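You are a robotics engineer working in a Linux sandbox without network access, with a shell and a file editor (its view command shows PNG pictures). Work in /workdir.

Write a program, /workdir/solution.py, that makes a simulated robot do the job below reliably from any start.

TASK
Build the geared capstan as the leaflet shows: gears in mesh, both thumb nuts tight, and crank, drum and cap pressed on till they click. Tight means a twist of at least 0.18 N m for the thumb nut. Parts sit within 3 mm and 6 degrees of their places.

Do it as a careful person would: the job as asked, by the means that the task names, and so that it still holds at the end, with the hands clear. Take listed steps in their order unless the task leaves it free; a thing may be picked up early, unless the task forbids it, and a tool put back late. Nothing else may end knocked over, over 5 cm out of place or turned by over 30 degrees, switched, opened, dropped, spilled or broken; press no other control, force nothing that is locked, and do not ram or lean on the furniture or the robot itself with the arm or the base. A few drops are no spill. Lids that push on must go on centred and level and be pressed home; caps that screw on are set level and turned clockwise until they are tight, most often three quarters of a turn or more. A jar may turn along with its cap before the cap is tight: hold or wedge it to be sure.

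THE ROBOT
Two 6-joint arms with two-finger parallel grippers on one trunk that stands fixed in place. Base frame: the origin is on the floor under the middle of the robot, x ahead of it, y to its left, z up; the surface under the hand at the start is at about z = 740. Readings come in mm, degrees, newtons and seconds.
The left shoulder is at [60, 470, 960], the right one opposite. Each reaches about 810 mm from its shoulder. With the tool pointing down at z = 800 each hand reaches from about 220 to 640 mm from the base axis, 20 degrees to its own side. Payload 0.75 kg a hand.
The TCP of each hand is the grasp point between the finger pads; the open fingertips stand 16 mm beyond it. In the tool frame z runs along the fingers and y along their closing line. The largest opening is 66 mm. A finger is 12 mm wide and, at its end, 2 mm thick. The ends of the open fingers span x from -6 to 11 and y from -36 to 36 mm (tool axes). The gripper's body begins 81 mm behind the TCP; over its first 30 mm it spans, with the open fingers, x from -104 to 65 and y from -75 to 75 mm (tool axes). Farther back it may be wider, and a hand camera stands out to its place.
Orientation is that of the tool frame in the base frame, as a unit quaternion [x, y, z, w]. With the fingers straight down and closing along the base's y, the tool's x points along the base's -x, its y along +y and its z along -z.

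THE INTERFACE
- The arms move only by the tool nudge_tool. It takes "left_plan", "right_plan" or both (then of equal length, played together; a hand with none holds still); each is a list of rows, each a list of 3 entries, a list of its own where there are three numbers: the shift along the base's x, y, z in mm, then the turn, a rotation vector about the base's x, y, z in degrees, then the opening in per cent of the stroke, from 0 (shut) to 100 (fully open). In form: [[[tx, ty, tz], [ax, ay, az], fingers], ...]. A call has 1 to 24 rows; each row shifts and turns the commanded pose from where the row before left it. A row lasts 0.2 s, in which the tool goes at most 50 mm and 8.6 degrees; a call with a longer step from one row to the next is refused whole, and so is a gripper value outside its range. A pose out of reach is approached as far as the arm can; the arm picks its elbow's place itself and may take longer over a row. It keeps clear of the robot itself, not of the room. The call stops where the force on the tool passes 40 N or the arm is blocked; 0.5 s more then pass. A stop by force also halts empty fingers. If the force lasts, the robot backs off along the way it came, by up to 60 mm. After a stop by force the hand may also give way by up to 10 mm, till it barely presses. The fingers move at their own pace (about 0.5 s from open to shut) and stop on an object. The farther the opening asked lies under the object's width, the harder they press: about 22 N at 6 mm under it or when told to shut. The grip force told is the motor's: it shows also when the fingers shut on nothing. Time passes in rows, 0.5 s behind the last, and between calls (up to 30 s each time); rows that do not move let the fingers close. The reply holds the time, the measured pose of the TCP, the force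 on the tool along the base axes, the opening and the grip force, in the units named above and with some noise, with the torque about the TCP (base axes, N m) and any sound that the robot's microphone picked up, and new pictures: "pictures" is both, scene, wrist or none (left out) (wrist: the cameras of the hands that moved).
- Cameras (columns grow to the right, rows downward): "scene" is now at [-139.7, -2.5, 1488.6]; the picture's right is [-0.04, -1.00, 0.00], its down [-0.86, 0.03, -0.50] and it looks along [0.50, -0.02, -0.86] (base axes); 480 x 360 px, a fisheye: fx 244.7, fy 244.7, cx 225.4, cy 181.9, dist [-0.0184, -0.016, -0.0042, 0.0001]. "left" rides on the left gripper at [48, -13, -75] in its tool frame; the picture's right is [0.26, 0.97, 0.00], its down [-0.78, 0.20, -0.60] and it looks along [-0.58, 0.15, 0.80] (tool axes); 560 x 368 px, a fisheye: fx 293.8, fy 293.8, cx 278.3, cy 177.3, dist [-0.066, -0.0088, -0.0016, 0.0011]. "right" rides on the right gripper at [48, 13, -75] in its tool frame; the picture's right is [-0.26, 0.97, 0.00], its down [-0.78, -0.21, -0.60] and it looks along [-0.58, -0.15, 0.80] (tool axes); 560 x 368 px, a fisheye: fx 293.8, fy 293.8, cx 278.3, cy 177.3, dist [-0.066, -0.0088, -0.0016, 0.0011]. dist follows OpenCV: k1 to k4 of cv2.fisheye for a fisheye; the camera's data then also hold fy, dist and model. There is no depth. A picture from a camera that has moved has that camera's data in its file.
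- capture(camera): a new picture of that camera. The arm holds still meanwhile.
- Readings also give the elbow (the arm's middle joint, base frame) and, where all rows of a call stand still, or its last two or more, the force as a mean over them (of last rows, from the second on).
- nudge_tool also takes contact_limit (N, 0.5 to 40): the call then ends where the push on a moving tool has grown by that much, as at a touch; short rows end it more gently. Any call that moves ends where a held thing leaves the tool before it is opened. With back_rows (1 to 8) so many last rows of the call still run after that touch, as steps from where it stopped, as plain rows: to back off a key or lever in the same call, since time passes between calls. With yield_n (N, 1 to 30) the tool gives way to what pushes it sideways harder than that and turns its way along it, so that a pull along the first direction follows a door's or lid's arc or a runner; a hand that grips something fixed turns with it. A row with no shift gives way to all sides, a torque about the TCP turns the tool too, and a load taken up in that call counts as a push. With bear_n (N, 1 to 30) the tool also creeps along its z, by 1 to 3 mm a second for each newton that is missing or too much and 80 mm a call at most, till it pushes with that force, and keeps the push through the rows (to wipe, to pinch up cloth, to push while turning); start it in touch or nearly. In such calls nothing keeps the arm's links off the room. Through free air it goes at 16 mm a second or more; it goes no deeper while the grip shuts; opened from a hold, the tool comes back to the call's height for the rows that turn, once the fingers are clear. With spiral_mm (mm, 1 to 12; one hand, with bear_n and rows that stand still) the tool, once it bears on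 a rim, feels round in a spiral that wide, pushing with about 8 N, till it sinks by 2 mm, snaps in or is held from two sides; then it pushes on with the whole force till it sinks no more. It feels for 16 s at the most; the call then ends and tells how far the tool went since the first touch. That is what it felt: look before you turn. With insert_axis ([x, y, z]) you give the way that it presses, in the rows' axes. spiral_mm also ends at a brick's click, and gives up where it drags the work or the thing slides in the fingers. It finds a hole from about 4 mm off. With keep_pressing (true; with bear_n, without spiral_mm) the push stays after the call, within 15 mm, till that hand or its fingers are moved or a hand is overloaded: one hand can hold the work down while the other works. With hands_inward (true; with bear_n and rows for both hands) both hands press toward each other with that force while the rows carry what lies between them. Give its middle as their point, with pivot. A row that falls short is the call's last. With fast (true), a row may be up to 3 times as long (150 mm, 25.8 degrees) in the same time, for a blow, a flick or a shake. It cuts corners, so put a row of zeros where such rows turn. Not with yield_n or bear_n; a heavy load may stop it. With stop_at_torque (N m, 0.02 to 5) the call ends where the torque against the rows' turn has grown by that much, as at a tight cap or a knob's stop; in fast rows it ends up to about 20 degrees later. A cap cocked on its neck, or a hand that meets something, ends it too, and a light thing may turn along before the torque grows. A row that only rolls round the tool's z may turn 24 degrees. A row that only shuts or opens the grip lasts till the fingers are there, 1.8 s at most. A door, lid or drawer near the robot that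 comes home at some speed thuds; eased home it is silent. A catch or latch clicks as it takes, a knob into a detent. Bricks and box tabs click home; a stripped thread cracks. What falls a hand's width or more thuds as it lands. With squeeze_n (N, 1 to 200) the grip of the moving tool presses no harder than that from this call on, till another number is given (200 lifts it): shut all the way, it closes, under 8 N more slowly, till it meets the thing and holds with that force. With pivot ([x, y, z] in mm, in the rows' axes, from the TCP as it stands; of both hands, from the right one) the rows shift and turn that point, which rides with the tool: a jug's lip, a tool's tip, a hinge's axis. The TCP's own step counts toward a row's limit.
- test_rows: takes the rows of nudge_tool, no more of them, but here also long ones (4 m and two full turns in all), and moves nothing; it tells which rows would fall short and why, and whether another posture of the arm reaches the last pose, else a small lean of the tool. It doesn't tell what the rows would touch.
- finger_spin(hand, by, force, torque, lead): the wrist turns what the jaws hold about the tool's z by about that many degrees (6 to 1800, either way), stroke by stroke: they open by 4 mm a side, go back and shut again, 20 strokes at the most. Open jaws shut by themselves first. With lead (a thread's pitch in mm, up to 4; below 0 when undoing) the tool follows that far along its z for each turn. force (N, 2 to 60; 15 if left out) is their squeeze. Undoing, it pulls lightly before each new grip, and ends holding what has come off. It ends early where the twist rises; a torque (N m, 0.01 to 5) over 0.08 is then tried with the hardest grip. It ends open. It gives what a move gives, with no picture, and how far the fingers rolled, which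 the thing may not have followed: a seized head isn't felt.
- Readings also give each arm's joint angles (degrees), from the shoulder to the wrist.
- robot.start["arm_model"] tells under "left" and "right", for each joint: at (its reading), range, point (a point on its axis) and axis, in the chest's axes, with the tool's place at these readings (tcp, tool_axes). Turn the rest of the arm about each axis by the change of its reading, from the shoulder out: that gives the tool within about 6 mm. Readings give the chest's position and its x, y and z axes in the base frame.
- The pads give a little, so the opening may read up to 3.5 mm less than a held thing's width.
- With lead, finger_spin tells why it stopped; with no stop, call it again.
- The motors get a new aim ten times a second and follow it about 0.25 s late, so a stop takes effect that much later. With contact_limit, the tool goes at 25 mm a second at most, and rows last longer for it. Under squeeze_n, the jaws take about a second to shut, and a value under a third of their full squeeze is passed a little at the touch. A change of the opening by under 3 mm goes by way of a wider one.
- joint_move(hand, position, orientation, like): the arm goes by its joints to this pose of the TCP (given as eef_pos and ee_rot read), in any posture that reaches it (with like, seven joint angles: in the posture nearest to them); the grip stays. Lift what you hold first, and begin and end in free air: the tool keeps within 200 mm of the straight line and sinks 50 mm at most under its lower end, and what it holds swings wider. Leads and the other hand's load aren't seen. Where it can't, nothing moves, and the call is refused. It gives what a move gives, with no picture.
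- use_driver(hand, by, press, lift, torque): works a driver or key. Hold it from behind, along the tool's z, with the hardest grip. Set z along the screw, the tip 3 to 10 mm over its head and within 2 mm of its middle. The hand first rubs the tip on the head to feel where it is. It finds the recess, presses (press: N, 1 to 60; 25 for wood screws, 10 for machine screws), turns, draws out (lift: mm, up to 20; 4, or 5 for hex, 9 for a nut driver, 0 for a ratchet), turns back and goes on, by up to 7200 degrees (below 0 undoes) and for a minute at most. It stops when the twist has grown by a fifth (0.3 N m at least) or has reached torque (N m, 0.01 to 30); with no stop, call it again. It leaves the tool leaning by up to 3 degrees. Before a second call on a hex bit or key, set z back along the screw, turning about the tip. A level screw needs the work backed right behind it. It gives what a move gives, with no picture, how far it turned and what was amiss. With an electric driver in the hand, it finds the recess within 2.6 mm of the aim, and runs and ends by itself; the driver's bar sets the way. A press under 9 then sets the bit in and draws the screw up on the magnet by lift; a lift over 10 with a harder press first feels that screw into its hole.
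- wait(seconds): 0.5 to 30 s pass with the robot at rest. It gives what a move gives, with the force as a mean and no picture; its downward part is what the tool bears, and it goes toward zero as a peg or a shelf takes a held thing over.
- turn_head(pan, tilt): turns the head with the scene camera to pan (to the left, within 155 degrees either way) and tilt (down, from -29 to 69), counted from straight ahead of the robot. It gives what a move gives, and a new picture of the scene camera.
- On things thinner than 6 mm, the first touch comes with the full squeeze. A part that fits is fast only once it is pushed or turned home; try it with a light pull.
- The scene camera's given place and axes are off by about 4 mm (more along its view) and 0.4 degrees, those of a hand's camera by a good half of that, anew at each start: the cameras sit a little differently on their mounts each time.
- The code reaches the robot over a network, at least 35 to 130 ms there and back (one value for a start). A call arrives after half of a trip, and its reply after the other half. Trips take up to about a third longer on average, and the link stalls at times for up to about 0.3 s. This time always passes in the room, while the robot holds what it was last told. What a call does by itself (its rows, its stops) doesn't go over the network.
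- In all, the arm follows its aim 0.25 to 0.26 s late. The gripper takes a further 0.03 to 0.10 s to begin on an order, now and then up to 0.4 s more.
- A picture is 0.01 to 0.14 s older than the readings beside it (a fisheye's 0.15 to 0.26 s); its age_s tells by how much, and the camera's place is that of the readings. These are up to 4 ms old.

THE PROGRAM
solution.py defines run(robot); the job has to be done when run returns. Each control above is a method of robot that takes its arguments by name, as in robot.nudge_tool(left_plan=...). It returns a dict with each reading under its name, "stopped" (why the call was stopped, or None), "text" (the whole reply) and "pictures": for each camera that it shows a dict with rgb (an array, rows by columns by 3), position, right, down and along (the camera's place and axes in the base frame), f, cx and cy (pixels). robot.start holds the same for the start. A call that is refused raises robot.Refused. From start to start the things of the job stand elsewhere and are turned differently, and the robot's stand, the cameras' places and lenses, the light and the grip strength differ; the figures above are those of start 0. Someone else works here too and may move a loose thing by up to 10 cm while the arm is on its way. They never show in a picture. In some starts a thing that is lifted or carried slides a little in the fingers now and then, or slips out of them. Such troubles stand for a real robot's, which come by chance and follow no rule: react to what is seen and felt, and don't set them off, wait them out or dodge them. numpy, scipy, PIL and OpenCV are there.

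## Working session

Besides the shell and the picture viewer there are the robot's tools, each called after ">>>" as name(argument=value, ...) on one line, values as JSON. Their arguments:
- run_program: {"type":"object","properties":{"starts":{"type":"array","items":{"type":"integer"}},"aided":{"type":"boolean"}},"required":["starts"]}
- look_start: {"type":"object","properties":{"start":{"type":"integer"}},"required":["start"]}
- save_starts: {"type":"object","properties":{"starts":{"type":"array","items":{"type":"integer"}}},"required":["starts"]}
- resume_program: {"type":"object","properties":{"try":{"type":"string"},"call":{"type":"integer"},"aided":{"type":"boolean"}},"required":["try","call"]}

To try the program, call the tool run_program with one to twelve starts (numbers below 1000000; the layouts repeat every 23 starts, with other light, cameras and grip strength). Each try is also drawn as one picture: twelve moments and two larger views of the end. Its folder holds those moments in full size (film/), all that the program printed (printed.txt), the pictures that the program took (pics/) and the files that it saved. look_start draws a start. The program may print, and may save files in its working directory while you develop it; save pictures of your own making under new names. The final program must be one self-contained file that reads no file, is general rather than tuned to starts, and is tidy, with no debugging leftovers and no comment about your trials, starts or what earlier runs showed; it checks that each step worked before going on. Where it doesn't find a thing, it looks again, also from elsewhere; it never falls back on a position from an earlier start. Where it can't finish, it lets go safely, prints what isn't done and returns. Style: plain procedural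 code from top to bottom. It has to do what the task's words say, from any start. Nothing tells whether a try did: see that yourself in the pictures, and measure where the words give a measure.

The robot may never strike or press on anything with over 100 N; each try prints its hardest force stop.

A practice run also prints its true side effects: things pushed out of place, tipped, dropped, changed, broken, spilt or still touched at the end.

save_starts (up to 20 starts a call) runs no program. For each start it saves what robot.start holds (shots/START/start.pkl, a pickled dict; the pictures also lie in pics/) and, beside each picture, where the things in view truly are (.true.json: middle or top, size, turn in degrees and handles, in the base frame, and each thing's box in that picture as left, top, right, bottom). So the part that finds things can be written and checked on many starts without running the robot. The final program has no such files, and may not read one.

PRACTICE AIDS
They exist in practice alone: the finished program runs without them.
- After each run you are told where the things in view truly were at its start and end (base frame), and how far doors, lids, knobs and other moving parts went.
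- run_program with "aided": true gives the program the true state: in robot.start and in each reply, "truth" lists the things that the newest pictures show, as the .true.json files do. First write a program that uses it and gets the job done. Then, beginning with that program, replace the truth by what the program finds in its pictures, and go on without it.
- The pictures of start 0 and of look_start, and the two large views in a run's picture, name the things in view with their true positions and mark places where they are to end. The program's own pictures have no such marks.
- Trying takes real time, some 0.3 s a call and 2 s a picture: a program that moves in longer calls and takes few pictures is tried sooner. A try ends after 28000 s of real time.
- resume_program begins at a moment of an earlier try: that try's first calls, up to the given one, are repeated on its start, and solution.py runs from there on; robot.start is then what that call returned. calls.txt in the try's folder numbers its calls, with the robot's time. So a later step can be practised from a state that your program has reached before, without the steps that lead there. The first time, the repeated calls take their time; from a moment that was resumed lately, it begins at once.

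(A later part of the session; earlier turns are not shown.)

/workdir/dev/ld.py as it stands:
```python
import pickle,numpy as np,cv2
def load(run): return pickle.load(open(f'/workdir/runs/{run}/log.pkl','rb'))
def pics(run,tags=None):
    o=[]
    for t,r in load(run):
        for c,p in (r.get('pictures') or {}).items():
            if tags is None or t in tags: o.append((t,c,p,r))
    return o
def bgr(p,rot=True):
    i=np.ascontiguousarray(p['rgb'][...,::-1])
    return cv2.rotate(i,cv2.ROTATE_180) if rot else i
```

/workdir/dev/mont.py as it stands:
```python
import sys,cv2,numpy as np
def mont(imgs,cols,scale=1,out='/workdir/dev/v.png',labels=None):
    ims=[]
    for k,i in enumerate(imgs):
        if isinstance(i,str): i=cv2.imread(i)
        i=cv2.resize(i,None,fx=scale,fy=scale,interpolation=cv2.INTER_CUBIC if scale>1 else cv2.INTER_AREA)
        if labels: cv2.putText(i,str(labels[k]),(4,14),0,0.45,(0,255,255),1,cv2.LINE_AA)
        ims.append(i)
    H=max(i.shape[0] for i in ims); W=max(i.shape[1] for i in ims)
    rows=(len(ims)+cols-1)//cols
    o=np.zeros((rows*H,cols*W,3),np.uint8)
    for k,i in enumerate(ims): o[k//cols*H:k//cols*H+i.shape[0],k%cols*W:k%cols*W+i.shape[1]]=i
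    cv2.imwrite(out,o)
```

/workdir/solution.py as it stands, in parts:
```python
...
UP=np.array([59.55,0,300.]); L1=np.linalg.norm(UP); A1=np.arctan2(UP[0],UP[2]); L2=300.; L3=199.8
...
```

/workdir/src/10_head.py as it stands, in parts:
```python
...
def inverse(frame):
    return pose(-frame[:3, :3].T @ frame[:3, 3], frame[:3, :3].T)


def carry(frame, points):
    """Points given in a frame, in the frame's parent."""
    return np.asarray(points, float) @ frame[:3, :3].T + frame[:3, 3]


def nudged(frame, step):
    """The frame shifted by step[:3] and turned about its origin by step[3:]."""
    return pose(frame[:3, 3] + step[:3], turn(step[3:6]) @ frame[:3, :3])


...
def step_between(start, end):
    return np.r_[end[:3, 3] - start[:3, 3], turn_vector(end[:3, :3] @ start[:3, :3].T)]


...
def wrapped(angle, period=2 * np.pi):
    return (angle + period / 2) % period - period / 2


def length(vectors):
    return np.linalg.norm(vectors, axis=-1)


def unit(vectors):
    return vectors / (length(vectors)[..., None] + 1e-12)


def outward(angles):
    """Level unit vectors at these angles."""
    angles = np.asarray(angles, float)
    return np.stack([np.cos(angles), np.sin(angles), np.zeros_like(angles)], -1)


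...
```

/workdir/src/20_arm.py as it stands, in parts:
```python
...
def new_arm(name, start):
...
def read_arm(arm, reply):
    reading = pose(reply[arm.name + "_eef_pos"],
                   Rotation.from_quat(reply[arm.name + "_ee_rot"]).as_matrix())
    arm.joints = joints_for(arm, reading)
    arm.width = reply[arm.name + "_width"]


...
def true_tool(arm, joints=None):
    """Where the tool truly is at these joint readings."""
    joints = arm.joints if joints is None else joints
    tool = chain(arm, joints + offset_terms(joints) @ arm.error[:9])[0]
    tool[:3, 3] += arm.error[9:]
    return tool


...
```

```bash
cd /workdir; cat dev/fing2.py dev/fing3.py dev/ba1.py; cat dev/exp5.py; ls start0/pics; cat start0/pics/000_scene.true.json | head -c 5000
```

```text
from fing1 import *
views=[];keys=[];allv=[]
for run in ('006_start8','006_start10','006_start13'):
    for t,c,p,r in pics(run,['sweep']):
        w=r[c+'_width']
        if (run,c) not in keys: keys.append((run,c))
        cw=min([66,52.8,39.6,26.4,16.5,7.92,0],key=lambda a:abs(a-w))
        v=(keys.index((run,c)),c,Cam(p),cw,smooth(p['rgb']).mean(2)); allv.append(v)
        if cw>12: views.append(v)
# A tip front, B tip back, C back edge top, Ao, Do outer ridge, E front edge top
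V0=np.array([[10.8,0,15.2],[.5,0,15.2],[-18,0,-52],[10.9,2.4,15],[22.3,28.5,-45.],[24,0,-40]])
def pts(x,v):
    k,h,C,w,img=v; V=x[:18].reshape(6,3); m=x[18+7*k:25+7*k]
    C.p=MP[h]+m[:3]; C.R=rv(m[3:6])@MR[h]
    near=-1 if h=='left' else 1
    P=[];T=[];O=[]
    for sg in (-1,1):
        W=(V+[0,w/2,0])*[1,sg,1]
        E=[(3,4,14,.1,.5,1)]
        if sg!=near or w>35: E+=[(0,1,5,.2,.8,4),(1,2,20,.05,.8,4)]
        elif w<20: E+=[(0,5,14,.05,.5,4)]
        for a,b,n,lo,hi,inn in E:
            t=np.linspace(lo,hi,n)[:,None]; P.append(W[a]+t*(W[b]-W[a])); T.append(np.tile((W[b]-W[a])/np.linalg.norm(W[b]-W[a]),(n,1))); O.append(np.tile(W[inn],(n,1)))
    P,T,O=map(np.vstack,(P,T,O)); uv=C.proj(P); t=C.proj(P+T*.1)-uv; n=np.c_[-t[:,1],t[:,0]]; n/=np.linalg.norm(n,axis=1)[:,None]
    n*=np.sign(((uv-C.proj(P+.02*(O-P)))*n).sum(1))[:,None]
    return uv+n*m[6],n
m0=np.array([[3.9,.8,-3.9],[-1,-1.5,4.4],[-.3,-.8,-.3],[4.6,0,1.8],[3.3,-1.8,-.7],[-2.3,0,-.5]])
x0=np.r_[V0.ravel(),np.zeros(7*len(keys))]; x=x0.copy(); x[18:]=np.c_[m0,np.zeros((6,4))].ravel()
sig=np.r_[[5,.3,5,5,.3,5,9,9,.01,5,5,.01,5,9,.01,9,9,.01],np.tile([2,2,2,.2,.2,.2,.3],len(keys))]
for L in (12,6,3,3,3):
    obs=[]
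    for v in views:
        uv,n=pts(x,v); s,g=profiles(v[4],uv,n,L); d,m=peak(s,g); obs.append((uv+n*d[:,None],n,(m>8)&inview(uv)))
    def res(x): return np.concatenate([(((pts(x,v)[0]-o[0])*o[1]).sum(1)*o[2]) for v,o in zip(views,obs)]+[(x-x0)/sig*.5])
    s=least_squares(res,x,loss='soft_l1',f_scale=.3,max_nfev=12); x=s.x
    print(L,np.median(np.abs(s.fun)),np.percentile(np.abs(s.fun),90))
print(x[:18].reshape(6,3)); print(x[18:].reshape(-1,7))
pickle.dump((keys,x),open('fing.pkl','wb'))
for v in views[:10:2]:
    uv,n=pts(x,v); s,g=profiles(v[4],uv,n,3); d,m=peak(s,g); print(v[3],np.round(d[::2],1))
from fing1 import *
keys,x=pickle.load(open('fing.pkl','rb'))
def hulls(b):
    cx,cz,r,y0,y1=b[:5]
    a=np.radians(np.arange(-90,91,30))
    ring=np.c_[cx+r*np.cos(a),0*a,cz+r*np.sin(a)]
    taper=np.array([[9,0,15.4],[.3,0,15.4],[10.2,2.3,15.2],[.3,2.3,15.2],[22.3,28.3,-45],[10,2,-40],[-24,6.9,-52],[-24,28,-52],[b[5],b[6],-50]])
    bulge=np.vstack([ring+[0,y0,0],ring+[0,y1,0],[[10,2,-45],[10,28,-45]]])
    base=np.array([[-24,6.9,-52],[-24,28,-52],[b[7],y0,-60],[b[7],y1,-60],[b[7],y0,-85],[b[7],y1,-85],[-24,b[8],-75],[-24,y1,-75]])
    return taper,bulge,base
def fmask(C,w,b,sc=1):
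    m=np.zeros((368//sc,560//sc),np.uint8)
    for H in hulls(b):
        i,j=np.triu_indices(len(H),1); t=np.linspace(0,1,2)
        for sg in (-1,1):
            X=(((H+[0,w/2,0])*[1,sg,1])-C.p)@C.R; X[:,2]=np.maximum(X[:,2],.5)
            k=cv2.convexHull((X[:,:2]/X[:,2:]).astype(np.float32),returnPoints=False)[:,0]; X=X[k]
            Y=(X[:,None]+np.linspace(0,1,8,endpoint=False)[None,:,None]*(np.roll(X,-1,0)-X)[:,None]).reshape(-1,3)
            cv2.fillPoly(m,[np.round(((C.pc(Y)+.5)/sc-.5)*8).astype(np.int32)],1,cv2.LINE_8,3)
    return m
if __name__=='__main__':
    V=[]
    for run in ('006_start8','006_start10','006_start13'):
        for t,c,p,r in pics(run,['sweep'])[:12]:
            k=keys.index((run,c)); m=x[18+7*k:25+7*k]; C=Cam(p); C.p=MP[c]+m[:3]; C.R=rv(m[3:6])@MR[c]
            w=min([66,52.8,39.6,26.4,16.5,7.92,0],key=lambda a:abs(a-r[c+'_width']))
            im=cv2.resize(p['rgb'],(280,184),interpolation=cv2.INTER_AREA).astype(float)
            wood=(im[...,0]-im[...,2]>22)&(im[...,0]>110); dark=im.max(2)<60
            yy,xx=np.mgrid[:184,:280]; ins=np.hypot(xx-139,yy-88)<132
            V.append((C,w,wood&ins,dark&ins&(yy<150)))
    def cost(b):
        e=0
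        for C,w,wood,dark in V:
            m=fmask(C,w,b,2)>0; e+=(m&wood).sum()*.3+(~m&dark).sum()
        return e
    from scipy.optimize import minimize
    b=np.array([25,-58,8,4,28,25,4,25,8.])
    s=minimize(cost,b,method='Powell',options=dict(maxfev=500,xtol=.1,ftol=1e-3)); b=s.x; print(b,s.fun)
    ims=[]
    for C,w,_,_ in V[::3][:12]:
        im=(255*(C.rgb[...,::-1]/255.)**.6).astype(np.uint8).copy(); cs,_=cv2.findContours(fmask(C,w,b),cv2.RETR_LIST,cv2.CHAIN_APPROX_NONE); cv2.drawContours(im,cs,-1,(0,0,255),1); ims.append(im)
    mont(ims,4,.65)
from fing3 import *
from scipy.sparse import lil_matrix
B=np.array([26.8,-55.6,6.8,8.4,23,19,5,28.2,26.7])
# plate frame: origin middle on table, axes as base; params
names='hx hy th dotx doty dotr y0 y1 y2 y3 y4 y5 h0 h1 h2 h3 h4 h5 r ch'.split()
g0=np.array([42,120,10,-33,80,4, 100,54,18,-18,-54,-100, 70,46,52,52,46,70,3,1.])
O=np.array([445,100,740.])
def model(g,c,c0):
    hx,hy,th=g[:3]; P=[];T=[];N=[];K=[]
    def line(a,b,n,out,k,lo=.04,hi=.96):
        a=np.array(a,float);b=np.array(b,float);t=np.linspace(lo,hi,n)[:,None]
        P.append(a+t*(b-a));T.append(np.tile((b-a)/np.linalg.norm(b-a),(n,1)));N.append(np.tile(out,(n,1)));K.append(np.full(n,k))
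    for s in (-1,1):
        z=0 if s*c0[0]>g0[0] else th; line([s*hx,-hy,z],[s*hx,hy,z],50,[s,0,0],0 if z else 4)
        z=0 if s*c0[1]>g0[1] else th; line([-hx,s*hy,z],[hx,s*hy,z],20,[0,s,0],0 if z else 4)
    a=np.linspace(0,2*np.pi,12,endpoint=False); u=np.c_[np.cos(a),np.sin(a),0*a]
    P.append(u*g[5]+[g[3],g[4],th]);T.append(np.c_[-u[:,1],u[:,0],0*a]);N.append(u);K.append(np.full(12,1))
    for i in range(6):
        y,h,r=g[6+i],g[12+i],g[18]; d=c[:2]-[0,y]; D=np.linalg.norm(d); az=np.arctan2(d[1],d[0]); b=np.arccos(min(1,r/D))
        for s in (-1,1):
            u=np.array([np.cos(az+s*b),np.sin(az+s*b),0]); line(u*r+[0,y,th+2],u*r+[0,y,h-2],8,u,2)
        a=az+np.pi+np.linspace(-.9,.9,5); u=np.c_[np.cos(a),np.sin(a),0*a]
        el=np.arctan2(c0[2]-g0[12+i],np.linalg.norm(c0[:2]-[0,g0[6+i]]))
        P.append(u*(r-g[19])+[0,y,h] if el<np.pi/4 else u*r+[0,y,h-g[19]]);T.append(np.c_[-u[:,1],u[:,0],0*a]);N.append(u);K.append(np.full(5,3))
    return np.vstack(P),np.vstack(T),np.vstack(N),np.concatenate(K)
class View: pass
def setcam(v,x,intr):
    v.C.R=rotv(np.radians(x[3:]))@v.R0; v.C.p=v.p0+x[:3]; v.C.f=293.8*(1+intr[0]/100); v.C.c=np.array([278.3,177.3])+intr[1:3]; v.C.k=np.array([-0.066+intr[3]/100,-0.0088,-0.0016,0.0011])
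def proj(v,g,normals=False):
    P,T,N,K=model(g,v.C.p-O,v.p0-O); P=P+O; uv=v.C.proj(P)
    if not normals: return uv
    t=v.C.proj(P+T*.1)-uv; n=np.c_[-t[:,1],t[:,0]]; n/=np.linalg.norm(n,axis=1)[:,None]+1e-9
    n*=np.sign(((v.C.proj(P+.1*N)-uv)*n).sum(1))[:,None]
    return uv,n,K
def measure(v,g,L,pins):
    uv,n,K=proj(v,g,True); s,gr=profiles(v.img,uv,n,L,(-1,0,1))
    sc=np.where(((K==0)|(K==4))[:,None],gr@[1,0,-.4],np.where((K==1)[:,None],-gr@[1,.5,-1],np.linalg.norm(gr,axis=2)))
    d,m=peak(s,sc); q=uv+n*d[:,None]; okk=inview(q)&(m>np.where((K==2)|(K==3),5,6))
    i=np.clip(np.round(q).astype(int),0,[559,367]); okk&=v.mask[i[:,1],i[:,0]]==0
    w=okk*np.where((K==2)|(K==3),.5*pins,1.)
    v.obs=(q,n,w,K)
if __name__=='__main__':
  V=[];runs=('006_start8','006_start10','006_start13')
  for ri,run in enumerate(runs):
    for t,c,p,r in pics(run,['plate']):
        v=View(); v.ri=ri; v.r=r; k=keys.index((run,c)); m=x[18+7*k:25+7*k]; C=Cam(p); C.p=MP[c]+m[:3]; C.R=rv(m[3:6])@MR[c]
        v.mp,v.mR=C.p,C.R
        v.mask=cv2.dilate(fmask(C,66,B),np.ones((9,9),np.uint8)); v.C=C
        R=Rot.from_quat(r['left_ee_rot']).as_matrix(); v.p0=r['left_eef_pos']+R@v.mp; v.R0=R@v.mR; v.img=smooth(p['rgb']); v.x=np.zeros(6); V.append(v)
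  g=g0.copy(); intr=np.zeros((3,5))
  def r1(v,x,g,it): setcam(v,x,it); q,n,w,K=v.obs; return (((proj(v,g)-q)*n).sum(1)+it[4]*((K==0)|(K==4)))*w
  for v in V:
    for L in (16,12,8,4,3):
        setcam(v,v.x,intr[0]); measure(v,g,L,L<5)
        v.x=least_squares(lambda x:np.r_[r1(v,x,g,intr[0]),x/[8,8,8,3,3,3]],v.x,loss='cauchy',f_scale=L/6).x
  ng=len(g)
  for it in range(4):
    for v in V: setcam(v,v.x,intr[v.ri]); measure(v,g,3 if it<2 else 2,1)
    sg=np.r_[.3,.3,np.full(ng-2,5.)]
    def res(z):
        g=z[:ng]; I=z[ng:ng+15].reshape(3,5); X=z[ng+15:].reshape(-1,6)
        return np.concatenate([np.r_[r1(v,xx,g,I[v.ri]),xx/[30,30,30,10,10,10]] for v,xx in zip(V,X)]+[(g-g0)/sg,I.ravel()/5])
    z=np.r_[g,intr.ravel(),np.ravel([v.x for v in V])]; n1=len(V[0].obs[0])+6
    Sp=lil_matrix((n1*len(V)+ng+15,len(z)))
    for i,v in enumerate(V): Sp[i*n1:(i+1)*n1,:ng]=1; Sp[i*n1:(i+1)*n1,ng+5*v.ri:ng+5*v.ri+5]=1; Sp[i*n1:(i+1)*n1,ng+15+6*i:ng+21+6*i]=1
    for j in range(ng+15): Sp[n1*len(V)+j,j]=1
    from scipy.optimize._numdiff import approx_derivative,group_columns
    Sp=Sp.tocsc(); grp=group_columns(Sp)
    for k in range(3):
        f=res(z); J=approx_derivative(res,z,method='2-point',abs_step=1e-4,sparsity=(Sp,grp)).toarray(); w=1/(1+(f/.4)**2); w[-ng-15:]=1
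        H=J.T@(J*w[:,None]); z=z-np.linalg.solve(H,J.T@(w*f))
    g=z[:ng]; intr=z[ng:ng+15].reshape(3,5)
    for v,xx in zip(V,z[ng+15:].reshape(-1,6)): v.x=xx
    print(np.median(np.abs(f[f!=0])))
  print(dict(zip(names,g.round(2).tolist()))); print(intr)
  sd=np.sqrt(np.diag(np.linalg.inv(H)))*.35
  print('sd',sd[:ng+15])
  out=[]
  for i,v in enumerate(V):
    setcam(v,v.x,intr[v.ri]); R=v.C.R@v.mR.T; p=v.C.p-R@v.mp
    out.append((v.ri,v.r,p,R,sd[ng+15+6*i:ng+21+6*i]))
    if v.ri==0: print(i,np.round(v.r['left_eef_pos']),'dp',p-v.r['left_eef_pos'],'dr',v.x[3:],'sd',out[-1][4])
  pickle.dump(out,open('ba1.pkl','wb'))
  ims=[]
  for v in V[1::8]:
    im=np.ascontiguousarray(v.C.rgb[...,::-1]); uv=proj(v,g)
    for u,w in zip(uv,v.obs[2]): cv2.circle(im,tuple(np.round(u*16).astype(int)),8,(0,0,255) if w else (255,0,0),-1,cv2.LINE_AA,4)
    ims.append(im[:260])
  mont(ims,3,.95)
def run(robot):
    init(robot)
    go('right',[250,-350,1050],DOWN)
    h='left'
    for base in ([440,100,860],[330,250,850]):
        go(h,base,tool(-45),still=3)
        q=ik(h,S[h]['p'],S[h]['R']); out=[]
        for sgn,n in ((1,26),(-1,34),(1,30)):
            for i in range(n):
                q=q+np.radians(np.array([.04,.1,-.1,.05,.05,.05])*sgn)
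                go(h,*fk(h,q),tag='ramp')
            for k in range(3): keep(robot.wait(seconds=2),'wait')
    dump()
000_left.json
000_left.png
000_right.json
000_right.png
000_scene.json
000_scene.pngcat: start0/pics/000_scene.true.json: No such file or directory
```

View /workdir/start0/pics/000_scene.png

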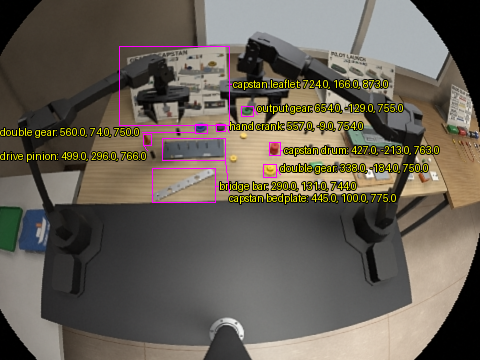

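```bash
cd /workdir; ls shots/0 shots/0/pics; python3 -c "
import json
d=json.load(open('shots/0/pics/'+[f for f in __import__('os').listdir('shots/0/pics') if 'scene.true' in f][0]))
print(type(d))
for t in (d if isinstance(d,list) else d.get('things',d)): print(t)
"; cat dev/tools_layout.py
```

```text
shots/0:
pics
start.pkl

shots/0/pics:
000_left.json
000_left.png
000_left.true.json
000_right.json
000_right.png
000_right.true.json
000_scene.json
000_scene.png
000_scene.true.json
<class 'dict'>
{'name': 'drive pinion', 'centre': [499.0, 296.0, 766.0], 'size': [27.0, 27.0, 53.0], 'yaw': 101.0, 'tilt': 0, 'foot_top_z': [740.0, 793.0], 'box': [143, 134, 151, 145]}
{'name': 'double gear', 'centre': [560.0, 74.0, 750.0], 'size': [51.0, 51.0, 21.0], 'yaw': -122.0, 'tilt': 0, 'foot_top_z': [740.0, 761.0], 'box': [195, 124, 207, 133]}
{'name': 'double gear', 'centre': [338.0, -184.0, 750.0], 'size': [51.0, 51.0, 21.0], 'yaw': -10.0, 'tilt': 0, 'foot_top_z': [740.0, 761.0], 'box': [263, 164, 276, 177]}
{'name': 'output gear', 'centre': [654.0, -129.0, 755.0], 'size': [51.0, 51.0, 31.0], 'yaw': -44.0, 'tilt': 0, 'foot_top_z': [740.0, 771.0], 'box': [241, 106, 253, 116]}
{'name': 'short spacer', 'centre': [427.0, 482.0, 745.0], 'size': [15.0, 14.0, 11.0], 'yaw': 41.0, 'tilt': 0, 'foot_top_z': [740.0, 751.0]}
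{'name': 'long spacer', 'centre': [592.0, 168.0, 751.0], 'size': [15.0, 14.0, 22.0], 'yaw': -11.0, 'tilt': 0, 'foot_top_z': [740.0, 762.0]}
{'name': 'bridge pillar', 'centre': [531.0, 165.0, 757.0], 'size': [16.0, 15.0, 34.0], 'yaw': 109.0, 'tilt': 0, 'foot_top_z': [740.0, 774.0]}
{'name': 'bridge pillar', 'centre': [420.0, 258.0, 757.0], 'size': [16.0, 15.0, 34.0], 'yaw': 25.0, 'tilt': 0, 'foot_top_z': [740.0, 774.0]}
{'name': 'bridge bar', 'centre': [290.0, 131.0, 744.0], 'size': [232.0, 30.0, 9.0], 'yaw': -64.0, 'tilt': 0, 'foot_top_z': [740.0, 749.0], 'box': [152, 168, 215, 202]}
{'name': 'thumb nut', 'centre': [501.0, -101.0, 747.0], 'size': [26.0, 26.0, 14.0], 'yaw': 5.0, 'tilt': 0, 'foot_top_z': [740.0, 754.0]}
{'name': 'thumb nut', 'centre': [390.0, -53.0, 747.0], 'size': [26.0, 26.0, 14.0], 'yaw': 23.0, 'tilt': 0, 'foot_top_z': [740.0, 754.0]}
{'name': 'hand crank', 'centre': [557.0, -9.0, 754.0], 'size': [40.0, 40.0, 29.0], 'yaw': 88.0, 'tilt': 0, 'foot_top_z': [740.0, 769.0], 'box': [216, 124, 225, 131]}
{'name': 'capstan drum', 'centre': [427.0, -213.0, 763.0], 'size': [38.0, 38.0, 46.0], 'yaw': -134.0, 'tilt': 0, 'foot_top_z': [740.0, 786.0], 'box': [269, 142, 280, 155]}
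{'name': 'drum cap', 'centre': [281.0, -68.0, 748.0], 'size': [22.0, 22.0, 16.0], 'yaw': -72.0, 'tilt': 0, 'foot_top_z': [740.0, 755.0]}
{'name': 'capstan bedplate', 'centre': [445.0, 100.0, 775.0], 'size': [240.0, 84.0, 70.0], 'yaw': -90.0, 'tilt': 0, 'foot_top_z': [740.0, 810.0], 'box': [162, 138, 225, 160]}
{'name': 'capstan leaflet', 'centre': [724.0, 166.0, 873.0], 'size': [420.0, 193.0, 265.0], 'yaw': -87.0, 'tilt': 0, 'foot_top_z': [740.0, 1005.0], 'box': [119, 46, 229, 125]}
import json,glob,pickle,collections
import numpy as np
allt=collections.defaultdict(list)
for s in sorted(int(p.split('/')[-1]) for p in glob.glob('shots/*')):
    th={}
    for c in ('scene','left','right'):
        d=json.load(open(f'shots/{s}/pics/000_{c}.true.json'))
        for t in d['things']:
            th[(t['name'],tuple(t['centre']))]=t
    st=pickle.load(open(f'shots/{s}/start.pkl','rb'))
    print(s, st['left_eef_pos'], st['right_eef_pos'], st['head pan, tilt'], st['chest position'], st['pictures']['scene']['position'])
    for k,t in th.items():
        allt[t['name']].append((s,t['centre'],t['yaw'],t['tilt'],t['size'],t['foot_top_z']))
for n,l in allt.items():
    print(n)
    print('   ', '; '.join(f"{s}:{int(c[0])},{int(c[1])},{int(c[2])} y{int(y)} t{t}" for s,c,y,t,sz,ft in l))
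    print('   ', set(tuple(x[4]) for x in l), set(tuple(x[5]) for x in l))
```

```bash
cd /workdir/dev; cat > /tmp/a.py <<'E'
from ld import *; from mont import mont
P=pics('005_start9')
print([(t,c) for t,c,p,r in P])
Q=[(t,c,p,r) for t,c,p,r in P if c=='right']
mont([bgr(p) for t,c,p,r in Q][:12],3,0.9,labels=[t for t,c,p,r in Q])
E
PYTHONPATH=. python3 /tmp/a.py
```

```text
Traceback (most recent call last):
  File "/tmp/a.py", line 1, in <module>
    from ld import *; from mont import mont
    ^^^^^^^^^^^^^^^^
  File "/workdir/dev/ld.py", line 1, in <module>
    import pickle,numpy as np,cv2
ModuleNotFoundError: No module named 'cv2'
```

```bash
cd /workdir/dev; echo $PYTHONPATH; cp /tmp/a.py a.py; python3 a.py
```

```text
[('plate', 'left'), ('plate', 'left'), ('plate', 'left'), ('plate', 'left'), ('plate', 'left'), ('plate', 'left'), ('plate', 'left'), ('plate', 'left'), ('plate', 'left'), ('plate', 'left'), ('plate', 'left'), ('plate', 'left'), ('plate', 'left'), ('plate', 'left'), ('plate', 'left'), ('blue', 'left'), ('blue', 'left'), ('long', 'left'), ('long', 'left'), ('pillar', 'left'), ('pillar', 'left'), ('short', 'left'), ('short', 'left'), ('bar', 'left'), ('bar', 'left'), ('bar', 'left'), ('pinion', 'left'), ('pinion', 'left'), ('yellow', 'right'), ('yellow', 'right'), ('nut', 'right'), ('nut', 'right'), ('crank', 'right'), ('crank', 'right'), ('green', 'right'), ('green', 'right'), ('drum', 'right'), ('drum', 'right'), ('cap', 'right'), ('cap', 'right'), ('grip', 'right'), ('grip', 'right'), ('closed', 'left'), ('grip', 'right')]
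```

View /workdir/dev/v.png

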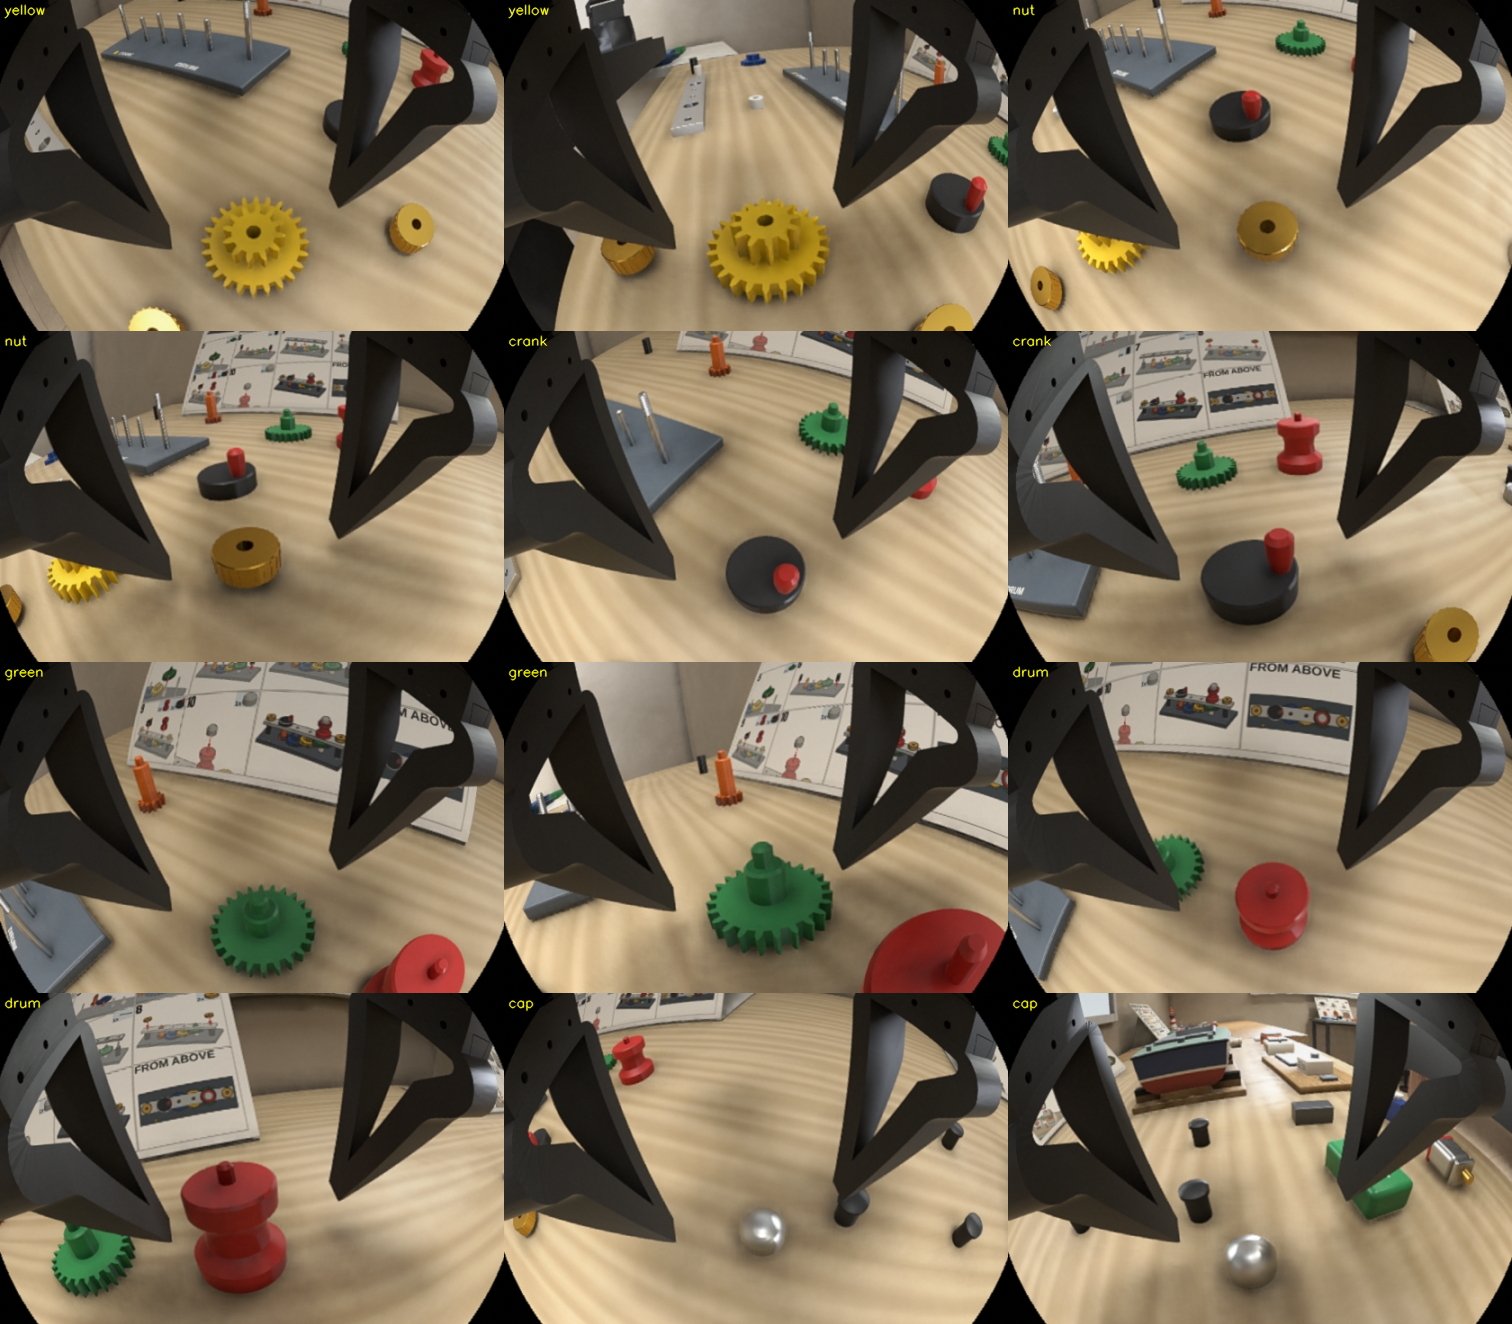

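```bash
cd /workdir; cat > src/30_shapes.py <<'E'


# ---------------------------------------------------------------- shapes

def solid(rings, at=(0, 0)):
    """A solid from its level outlines, foot first, with more of them put in between."""
    fine = [rings[0]]
    for low, high in zip(rings, rings[1:]):
        count = int(np.ceil((high[0, 2] - low[0, 2]) / 1.5)) or 1
        fine += list(np.linspace(low, high, count + 1)[1:])
    rings = np.array(fine) + [*at, 0]
    ahead = np.roll(rings, -1, axis=1)
    return Record(rings=rings, ahead=ahead, middles=(rings[:-1] + ahead[1:]) / 2,
                  normals=np.cross(ahead[1:] - rings[:-1], rings[1:] - ahead[:-1]))


def turned(*profile, at=(0, 0)):
    """A round solid from (radius, height) or, for a gear's rim, (radius, height, teeth)."""
    toothed = any(len(level) > 2 for level in profile)
    sides = 192 if toothed else 48 if profile[0][0] > 5 else 24
    angles = np.arange(sides) * 2 * np.pi / sides
    rings = []
    for radius, height, *teeth in profile:
        cut = np.zeros(sides)
        if teeth:
            pitch = 2 * np.pi / teeth[0]
            cut = np.interp(np.abs(wrapped(angles, pitch)) / pitch, *TOOTH)
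        rings.append(outward(angles) * (radius - cut)[:, None] + height * UP)
    return solid(rings, at)


def block(half_x, half_y, low, high):
    corners = np.array([[1, -1, 0], [1, 1, 0], [-1, 1, 0], [-1, -1, 0], [1, -1, 0]])
    corners = corners * [half_x, half_y, 0]
    ring = np.vstack([np.linspace(a, b, int(length(b - a) / 3), endpoint=False)
                      for a, b in zip(corners, corners[1:])])
    return solid([ring + low * UP, ring + high * UP])


def silhouette(shape, eye):
    """Middles and vectors of the edges that part a shape's front from its back."""
    middles, vectors = [], []
    for piece in shape:
        facing = (np.sum((eye - piece.middles) * piece.normals, axis=-1) > 0).astype(int)
        top = np.full_like(facing[:1], eye[2] > piece.rings[-1, 0, 2])
        level = np.diff(np.vstack([0 * top, facing, top]), axis=0)
        upright = np.roll(facing, 1, axis=1) - facing
        for sense, start, end in ((level, piece.rings, piece.ahead),
                                  (upright, piece.rings[:-1], piece.rings[1:])):
            edge = sense != 0
            middles.append((start[edge] + end[edge]) / 2)
            vectors.append((end[edge] - start[edge]) * sense[edge][:, None])
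    return np.vstack(middles), np.vstack(vectors)


TOOTH = (0.125, 0.3125), (0, 4.0)
PLATE_TOP = 10.0
PINS = {100: 70, 54: 47, 18: 52, -18: 52, -54: 47, -100: 70}
DOUBLE_GEAR = [turned((25.6, 0, 24), (25.6, 10, 24), (13.6, 10, 12), (13.6, 21, 12))]
SHAPES = {
    "bedplate": [block(42, 120, 1.4, PLATE_TOP)] + [
        turned((2.9, PLATE_TOP), (2.9, top - 1.1), (1.8, top), at=(0, y))
        for y, top in PINS.items()],
    "short spacer": [turned((7.3, 0), (7.3, 11))],
    "long spacer": [turned((7.3, 0), (7.3, 22))],
    "pinion": [turned((13.6, 0, 12), (13.6, 10, 12), (7, 10), (7, 43), (4, 43), (4, 53))],
    "blue gear": DOUBLE_GEAR,
    "yellow gear": DOUBLE_GEAR,
    "output gear": [turned((25.6, 0, 24), (25.6, 10, 24), (7, 10), (7, 21), (4, 21), (4, 31))],
    "pillar": [turned((7.8, 0), (7.8, 34))],
    "bridge bar": [block(15, 116, 0, 9)],
    "thumb nut": [turned((13, 0), (13, 14))],
    "crank": [turned((20, 0), (20, 12)), turned((4.5, 12), (4.5, 27), (3, 29), at=(13, 0))],
    "drum": [turned((19, 0), (19, 9), (13, 15), (13, 23), (19, 29), (19, 38), (3.5, 38), (3.5, 46))],
    "cap": [turned((11, 0), (11, 6), (9.5, 11), (6, 14.5), (1, 15.5))],
}
E
cat > src/40_sight.py <<'E'


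# ---------------------------------------------------------------- pictures

# A finger in the tool frame, y counted from its pad: convex pieces, and edges that stand out.
FINGER = [np.array(corners) for corners in (
    [[7, 0, 16], [-1.7, 0, 16], [8.2, 2.3, 16], [-1.7, 2.3, 16], [20.3, 28.3, -44.3],
     [8, 2, -39.3], [-26, 6.9, -51.3], [-26, 28, -51.3], [17, 5, -49.3]],
    [[x, y, z] for y in (8.4, 23) for x, z in ((24.8, -61.7), (29.6, -59.7), (31.6, -54.9),
                                                (29.6, -50.1), (24.8, -48.1), (8, -44.3))],
    [[-26, 6.9, -51.3], [-26, 28, -51.3], [26.2, 8.4, -59.3], [26.2, 23, -59.3],
     [26.2, 8.4, -84], [26.2, 23, -84], [-26, 26.7, -74.3], [-26, 23, -74.3]])]
FINGER_EDGES = [((6.37, 0.27, 16.15), (-1.73, 0.18, 16.0), 0.2, 0.8),
                ((-1.73, 0.18, 16.0), (-26.04, 6.93, -51.3), 0.05, 0.8),
                ((20.26, 28.27, -44.3), (8.2, 2.29, 15.7), 0.5, 0.9)]


def new_view(picture, frame):
    """A picture from a camera with this pose; blind marks the pixels that show nothing."""
    image = cv2.GaussianBlur(picture["rgb"].astype(np.float32), (0, 0), 0.7)
    middle = np.array([picture["cx"], picture["cy"]])
    rows, columns = np.indices(image.shape[:2])
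    blind = np.hypot(columns - middle[0], rows - middle[1]) > 0.95 * picture["f"]
    blind[:3] = blind[-3:] = blind[:, :3] = blind[:, -3:] = True
    return Record(image=image, frame=frame, focal=picture["f"], middle=middle, blind=blind,
                  bending=np.r_[picture["dist"][::-1], 1])


def hand_view(arm, picture):
    view = new_view(picture, true_tool(arm) @ arm.mount)
    view.arm, view.joints, view.rim = arm, arm.joints, view.blind
    view.gap = max(arm.width, 0)
    mask_fingers(view)
    return view


def mask_fingers(view):
    mask = np.zeros(view.rim.shape, np.uint8)
    for piece, side in product(FINGER, (-1, 1)):
        points = carry(inverse(view.arm.mount), (piece + [0, view.gap / 2, 0]) * [1, side, 1])
        points[:, 2] = np.maximum(points[:, 2], 0.5)
        flat = (points[:, :2] / points[:, 2:]).astype(np.float32)
        hull = points[cv2.convexHull(flat, returnPoints=False)[:, 0]]
        border = np.linspace(hull, np.roll(hull, -1, axis=0), 8, endpoint=False, axis=1)
        fill(mask, through_lens(view, border.reshape(-1, 3)), 1)
    view.blind = view.rim | (cv2.dilate(mask, np.ones((7, 7), np.uint8)) > 0)


def through_lens(view, points):
    off_axis = np.hypot(points[..., 0], points[..., 1]) + 1e-9
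    angle = np.arctan2(off_axis, points[..., 2])
    bent = np.polyval(view.bending, np.minimum(angle, 1.3) ** 2) * angle
    return points[..., :2] * (view.focal * bent / off_axis)[..., None] + view.middle


def project(view, points):
    return through_lens(view, (points - view.frame[:3, 3]) @ view.frame[:3, :3])


def at_height(view, pixels, height):
    """Where the rays of these pixels meet a level plane; far off if they do not."""
    flat = (np.asarray(pixels, float) - view.middle) / view.focal
    angle = bent = length(flat)
    for _ in range(6):
        angle = bent / np.polyval(view.bending, np.minimum(angle, 1.3) ** 2)
    rays = np.concatenate([unit(flat) * np.sin(angle)[..., None], np.cos(angle)[..., None]], -1)
    rays = rays @ view.frame[:3, :3].T
    eye = view.frame[:3, 3]
    return eye + rays * ((height - eye[2]) / np.minimum(rays[..., 2:], -1e-3))


def fill(canvas, pixels, value):
    cv2.fillPoly(canvas, [np.round(pixels * 8).astype(np.int32)], value, cv2.LINE_8, 3)


def pick(layer, pixels):
    """A layer's values at the nearest pixels."""
    columns, rows = np.moveaxis(np.round(pixels).astype(int), -1, 0)
    return layer[np.clip(rows, 0, layer.shape[0] - 1), np.clip(columns, 0, layer.shape[1] - 1)]


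def height_map(view, things):
    """For each pixel, the height at which its ray first meets one of the things, else zero."""
    rings = []
    for thing in things:
        for piece in SHAPES[thing.name]:
            points = carry(thing.frame, piece.rings)
            rings += zip(points[..., 2].mean(axis=1), project(view, points))
    heights = np.zeros(view.blind.shape, np.float32)
    for height, pixels in sorted(rings, key=lambda ring: ring[0]):
        if height < view.frame[2, 3]:
            fill(heights, pixels, height)
    return heights


def edge_pixels(view, points, vectors):
    """Pixels, outward normals and lengths of edges in the picture."""
    pixels = project(view, points)
    along = (project(view, points + 0.1 * vectors) - pixels) * 10
    return pixels, unit(along[:, ::-1] * [-1, 1]), length(along)


def outline(view, thing, cover=None):
    """The thing's edges that show, in its own frame; cover is the height map of the others."""
    points, vectors = silhouette(SHAPES[thing.name], carry(inverse(thing.frame), view.frame[:3, 3]))
    placed = carry(thing.frame, points)
    pixels, normals, lengths = edge_pixels(view, placed, vectors @ thing.frame[:3, :3].T)
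    shows = pick(height_map(view, [thing]), pixels + 2 * normals) < placed[:, 2] - 2
    if cover is not None:
        shows &= np.maximum(pick(cover, pixels + 2 * normals),
                            pick(cover, pixels - 2 * normals)) < placed[:, 2] + 1
    shows &= lengths > 0.05
    return points[shows], vectors[shows]


def finger_outline(gap):
    points, vectors = [], []
    for (start, end, first, last), side in product(FINGER_EDGES, (-1, 1)):
        start, end = (np.array([start, end]) + [0, gap / 2, 0]) * [1, side, 1]
        count = int(length(end - start) * (last - first) / 1.5)
        points.append(start + np.linspace(first, last, count)[:, None] * (end - start))
        vectors.append(np.tile(1.5 * side * unit(end - start), (count, 1)))
    return np.vstack(points), np.vstack(vectors)


# ---------------------------------------------------------------- fitting outlines

def find_edges(view, pixels, normals, window, contrast=None):
    """How far along each normal the clearest edge lies, and how clear it is from 0 to 1."""
    steps = np.arange(-window - 1.5, window + 1.6, 0.5)
    colours = 0
    for aside in (-0.7, 0.7):
        start = pixels + aside * normals[:, ::-1] * [-1, 1]
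        where = (start[:, None] + normals[:, None] * steps[:, None]).astype(np.float32)
        colours = colours + cv2.remap(view.image, where, None, cv2.INTER_LINEAR,
                                      borderMode=cv2.BORDER_REPLICATE) / 2
    slopes = (colours[:, 4:] - colours[:, :-4]) / 2
    slopes = length(slopes) if contrast is None else slopes @ contrast
    before, here, after = slopes[:, :-2], slopes[:, 1:-1], slopes[:, 2:]
    offsets = steps[3:-3] + 0.25 * (before - after) / np.minimum(before - 2 * here + after, -1e-6)
    clearness = np.clip(1 - 4 / np.maximum(here, 1e-6), 0, 1) * (here >= np.maximum(before, after))
    best = np.arange(len(pixels)), np.argmax(clearness * here / (1 + (steps[3:-3] / window) ** 2), 1)
    return np.where(clearness[best] > 0, offsets[best], 0), clearness[best]


def pixel_effects(view, points, normals, origin):
    """How each edge moves along its normal as the thing shifts, and turns about the origin."""
    pixels = project(view, points)
    shifts = np.stack([np.sum((project(view, points + 0.01 * axis) - pixels) * normals, 1) * 100
                       for axis in np.eye(3)], 1)
    return np.hstack([shifts, np.cross(points - origin, shifts)])


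def fit_edges(view, frame, edges_at, expected, covariance, windows, blind, contrast=None):
    """Draws a frame's edges onto those of the picture, with a prior about the expected frame.

    A seventh unknown is how much the picture swells the outline.  The result tells the frame,
    the share of the edges in sight that was found, their length, and the picture's evidence.
    """
    prior = np.diag(np.r_[np.zeros(6), 1 / 0.25 ** 2])
    prior[:6, :6] = np.linalg.inv(covariance)
    swell = 0.0
    for window in windows:
        points, vectors = edges_at(frame)
        pixels, normals, lengths = edge_pixels(view, carry(frame, points), vectors @ frame[:3, :3].T)
        free = ~(pick(blind, pixels + 2 * normals) | pick(blind, pixels - 2 * normals))
        if free.sum() < 6:
            return Record(frame=frame, found=0.0, extent=0.0)
        points, pixels, normals, lengths = points[free], pixels[free], normals[free], lengths[free]
        offsets, clearness = find_edges(view, pixels, normals, window, contrast)
        seen = pixels + offsets[:, None] * normals
        worth = clearness * ~pick(blind, seen) * np.minimum(lengths, 6) / 6 / 0.35 ** 2
        for tolerance in np.maximum(np.array([0.5, 0.3, 0.2, 0.2]) * window, 0.5):
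            placed = carry(frame, points)
            misses = np.sum((seen - project(view, placed)) * normals, 1) - swell
            effects = np.c_[pixel_effects(view, placed, normals, frame[:3, 3]), np.ones(len(seen))]
            weighted = effects.T * worth / (1 + (misses / tolerance) ** 2) ** 2
            evidence, pull = weighted @ effects, weighted @ misses
            step = np.linalg.solve(evidence + prior,
                                   pull - prior @ np.r_[step_between(expected, frame), swell])
            frame, swell = nudged(frame, step), swell + step[6]
    hits = (np.abs(misses) < 0.9) & (clearness > 0.2)
    return Record(frame=frame, found=np.average(hits, weights=lengths), extent=lengths.sum(),
                  evidence=evidence[:6, :6], swell=swell, misses=misses, seen=seen, hits=hits)


def edge_layers(view, blur):
    """For eight directions, how much each pixel looks like an edge with that normal."""
    image = cv2.GaussianBlur(view.image, (0, 0), blur)
    right, down = (cv2.Sobel(image, cv2.CV_32F, *order, scale=(1 + blur) / 12)
                   for order in ((1, 0), (0, 1)))
    whole = np.sum(right ** 2 + down ** 2, -1)
    layers = []
    for across, up, _ in outward(np.arange(8) * np.pi / 8):
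        part = np.sum((float(across) * right + float(up) * down) ** 2, -1)
        layers.append((part / (whole + 1e-3)) ** 3 * part / (part + 60))
    layers = np.stack(layers, -1)
    layers[view.blind] = 0.25
    return layers


def search(view, thing, layers, reach, stride, turns=(0,), cover=None):
    """The level shift and turn of the thing whose outline meets the most edges, and its score."""
    ticks = np.arange(-(reach // stride), reach // stride + 1) * stride
    shifts = np.array([(x, y, 0) for x in ticks for y in ticks if np.hypot(x, y) <= reach])
    best = -1, thing.frame
    for angle in turns:
        frame = nudged(thing.frame, np.r_[0, 0, 0, angle * UP])
        points, vectors = outline(view, Record(name=thing.name, frame=frame), cover)
        if len(points) < 6:
            continue
        points = carry(frame, points)
        _, normals, lengths = edge_pixels(view, points, vectors @ frame[:3, :3].T)
        chosen = np.searchsorted(np.cumsum(lengths), np.linspace(0, lengths.sum(), 82)[1:-1])
        heading = np.round(np.arctan2(*normals[chosen].T[::-1]) * 8 / np.pi).astype(int) % 8
        values = pick(layers, project(view, points[chosen] + shifts[:, None]))
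        scores = values[:, np.arange(len(chosen)), heading].mean(axis=1)
        if scores.max() > best[0]:
            best = scores.max(), nudged(frame, np.r_[shifts[scores.argmax()], 0, 0, 0])
    return best
E
cat > dev/build.sh <<'E'
#!/bin/bash
# usage: build.sh [extra files appended]  -> solution.py ; also dev/sol.py (library only)
cd /workdir
cat src/*.py > dev/sol.py
cat src/*.py "$@" > solution.py
python3 -m py_compile solution.py
E
chmod +x dev/build.sh
cat > dev/show.py <<'E'
import numpy as np, cv2
from sol import *
from mont import mont
def overlay(view, items, box=None, sc=2, gamma=1):
    """items: list of (thing or (points,vectors,frame), colour)"""
    im=np.clip(255*(view.image[...,::-1]/255)**gamma,0,255).astype(np.uint8).copy()
    im[view.blind]=(im[view.blind]*0.8+np.array([0,0,25])).astype(np.uint8)
    im=cv2.resize(im,None,fx=sc,fy=sc,interpolation=cv2.INTER_CUBIC)
    for it,col in items:
        if isinstance(it,tuple): p,v,f=it
        else: p,v=outline(view,it); f=it.frame
        for u in project(view,carry(f,p)):
            if np.all(np.abs(u)<2000): cv2.circle(im,tuple(np.round(((u+.5)*sc-.5)*16).astype(int)),10,col,-1,cv2.LINE_AA,4)
    if box is not None:
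        c,h=box; c=np.round(np.array(c)*sc).astype(int); h=int(h*sc)
        im=cv2.copyMakeBorder(im,h,h,h,h,0); c=np.clip(c,0,[im.shape[1]-2*h,im.shape[0]-2*h]); im=im[c[1]:c[1]+2*h,c[0]:c[0]+2*h]
    return cv2.rotate(im,cv2.ROTATE_180)
E
cat > dev/t1.py <<'E'
from show import *; from ld import *
import time,pickle
np.set_printoptions(precision=2,suppress=True,linewidth=150)
st=pickle.load(open('../shots/8/start.pkl','rb'))
ims=[]
for run in ('006_start8','006_start10','006_start13'):
  for h in ('left','right'):
    arm=new_arm(h,st); m0=arm.mount.copy()
    for t,c,p,r in pics(run,['sweep','plate'])[:22]:
        if c!=h or r[h+'_width']<65: continue
        read_arm(arm,r); v=hand_view(arm,p); v.frame=np.eye(4)
        e=finger_outline(66.); f0=inverse(m0)
        # tool in camera frame
        cov=np.diag(np.r_[[3.]*3,[.25*DEG]*3]**2)
        t0=time.time(); f=fit_edges(v,f0,lambda f:e,f0,cov,(14,8,4,2),v.rim,np.ones(3)/1.7)
        m=inverse(f.frame); s=step_between(m0,m)
        print(run,h,t,s[:3],s[3:]/DEG,round(f.found,2),round(f.swell,2),round(time.time()-t0,3))
    ims.append(overlay(v,[((*e,f.frame),(0,0,255))],sc=1))
mont(ims,3)
E
dev/build.sh; cd dev; python3 t1.py | head -50
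```

```text
006_start8 left sweep [ 1.75  0.78 -3.01] [-0.03  0.01 -0.36] 0.99 0.03 0.058
006_start8 left sweep [ 1.83  0.69 -3.25] [-0.05  0.02 -0.38] 1.0 0.0 0.009
006_start8 left plate [ 1.78  0.66 -3.25] [-0.05  0.05 -0.39] 0.98 -0.02 0.009
006_start8 left plate [ 1.77  0.59 -3.27] [-0.07  0.04 -0.43] 1.0 -0.01 0.009
006_start8 left plate [ 1.85  0.66 -3.3 ] [-0.05 -0.   -0.39] 0.98 -0.06 0.009
006_start8 left plate [ 1.83  0.75 -3.23] [-0.    0.03 -0.38] 0.92 0.0 0.01
006_start8 left plate [ 1.8   0.65 -3.17] [-0.05  0.02 -0.4 ] 1.0 -0.05 0.01
006_start8 left plate [ 1.82  0.74 -3.29] [-0.03  0.02 -0.36] 0.98 -0.04 0.009
006_start8 right sweep [-3.15 -1.46  5.25] [ 0.03 -0.01  0.15] 0.99 0.03 0.01
006_start8 right sweep [-3.1  -1.43  5.1 ] [0.03 0.   0.15] 0.99 0.07 0.01
006_start10 left sweep [-2.4  -0.81  0.45] [-0.33 -0.05  0.11] 0.95 0.04 0.01
006_start10 left sweep [-2.34 -0.85  0.4 ] [-0.34 -0.08  0.09] 0.93 0.02 0.01
006_start10 left plate [-2.41 -0.85  0.26] [-0.35 -0.01  0.11] 0.98 -0.03 0.01
006_start10 left plate [-2.41 -0.87  0.31] [-0.36 -0.03  0.09] 0.98 0.0 0.01
006_start10 left plate [-2.41 -0.88  0.24] [-0.37 -0.01  0.11] 0.94 -0.04 0.01
006_start10 left plate [-2.44 -0.87  0.33] [-0.34  0.    0.08] 0.97 0.01 0.01
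006_start10 left plate [-2.41 -0.9   0.42] [-0.36 -0.04  0.08] 0.99 -0.03 0.01
006_start10 left plate [-2.4  -0.87  0.39] [-0.37 -0.03  0.1 ] 0.99 0.01 0.01
006_start10 right sweep [2.42 0.07 2.48] [ 0.11 -0.09 -0.  ] 0.99 -0.09 0.011
006_start10 right sweep [2.44 0.07 2.39] [ 0.1  -0.09 -0.  ] 1.0 -0.09 0.009
006_start13 left sweep [ 1.1  -1.85  0.13] [-0.24  0.    0.04] 1.0 0.05 0.009
006_start13 left sweep [ 1.13 -1.85  0.12] [-0.24 -0.01  0.04] 1.0 0.05 0.009
006_start13 left plate [ 1.04 -1.89  0.05] [-0.26  0.06  0.03] 1.0 0.02 0.008
006_start13 left plate [ 1.11 -1.93  0.13] [-0.28 -0.02  0.01] 0.98 0.03 0.009
006_start13 left plate [ 1.14 -1.83  0.03] [-0.25 -0.02  0.07] 1.0 0.01 0.007
006_start13 left plate [ 1.02 -1.93  0.08] [-0.25  0.07  0.  ] 1.0 0.03 0.006
006_start13 left plate [ 1.05 -1.97  0.09] [-0.28  0.04 -0.01] 0.99 -0.02 0.009
006_start13 left plate [ 1.02 -1.89  0.08] [-0.27  0.06  0.03] 0.98 0.07 0.009
006_start13 right sweep [-4.51 -0.15  0.02] [ 0.29 -0.14  0.18] 0.99 -0.01 0.009
006_start13 right sweep [-4.51 -0.14  0.04] [ 0.3  -0.14  0.18] 0.99 -0.0 0.01
```

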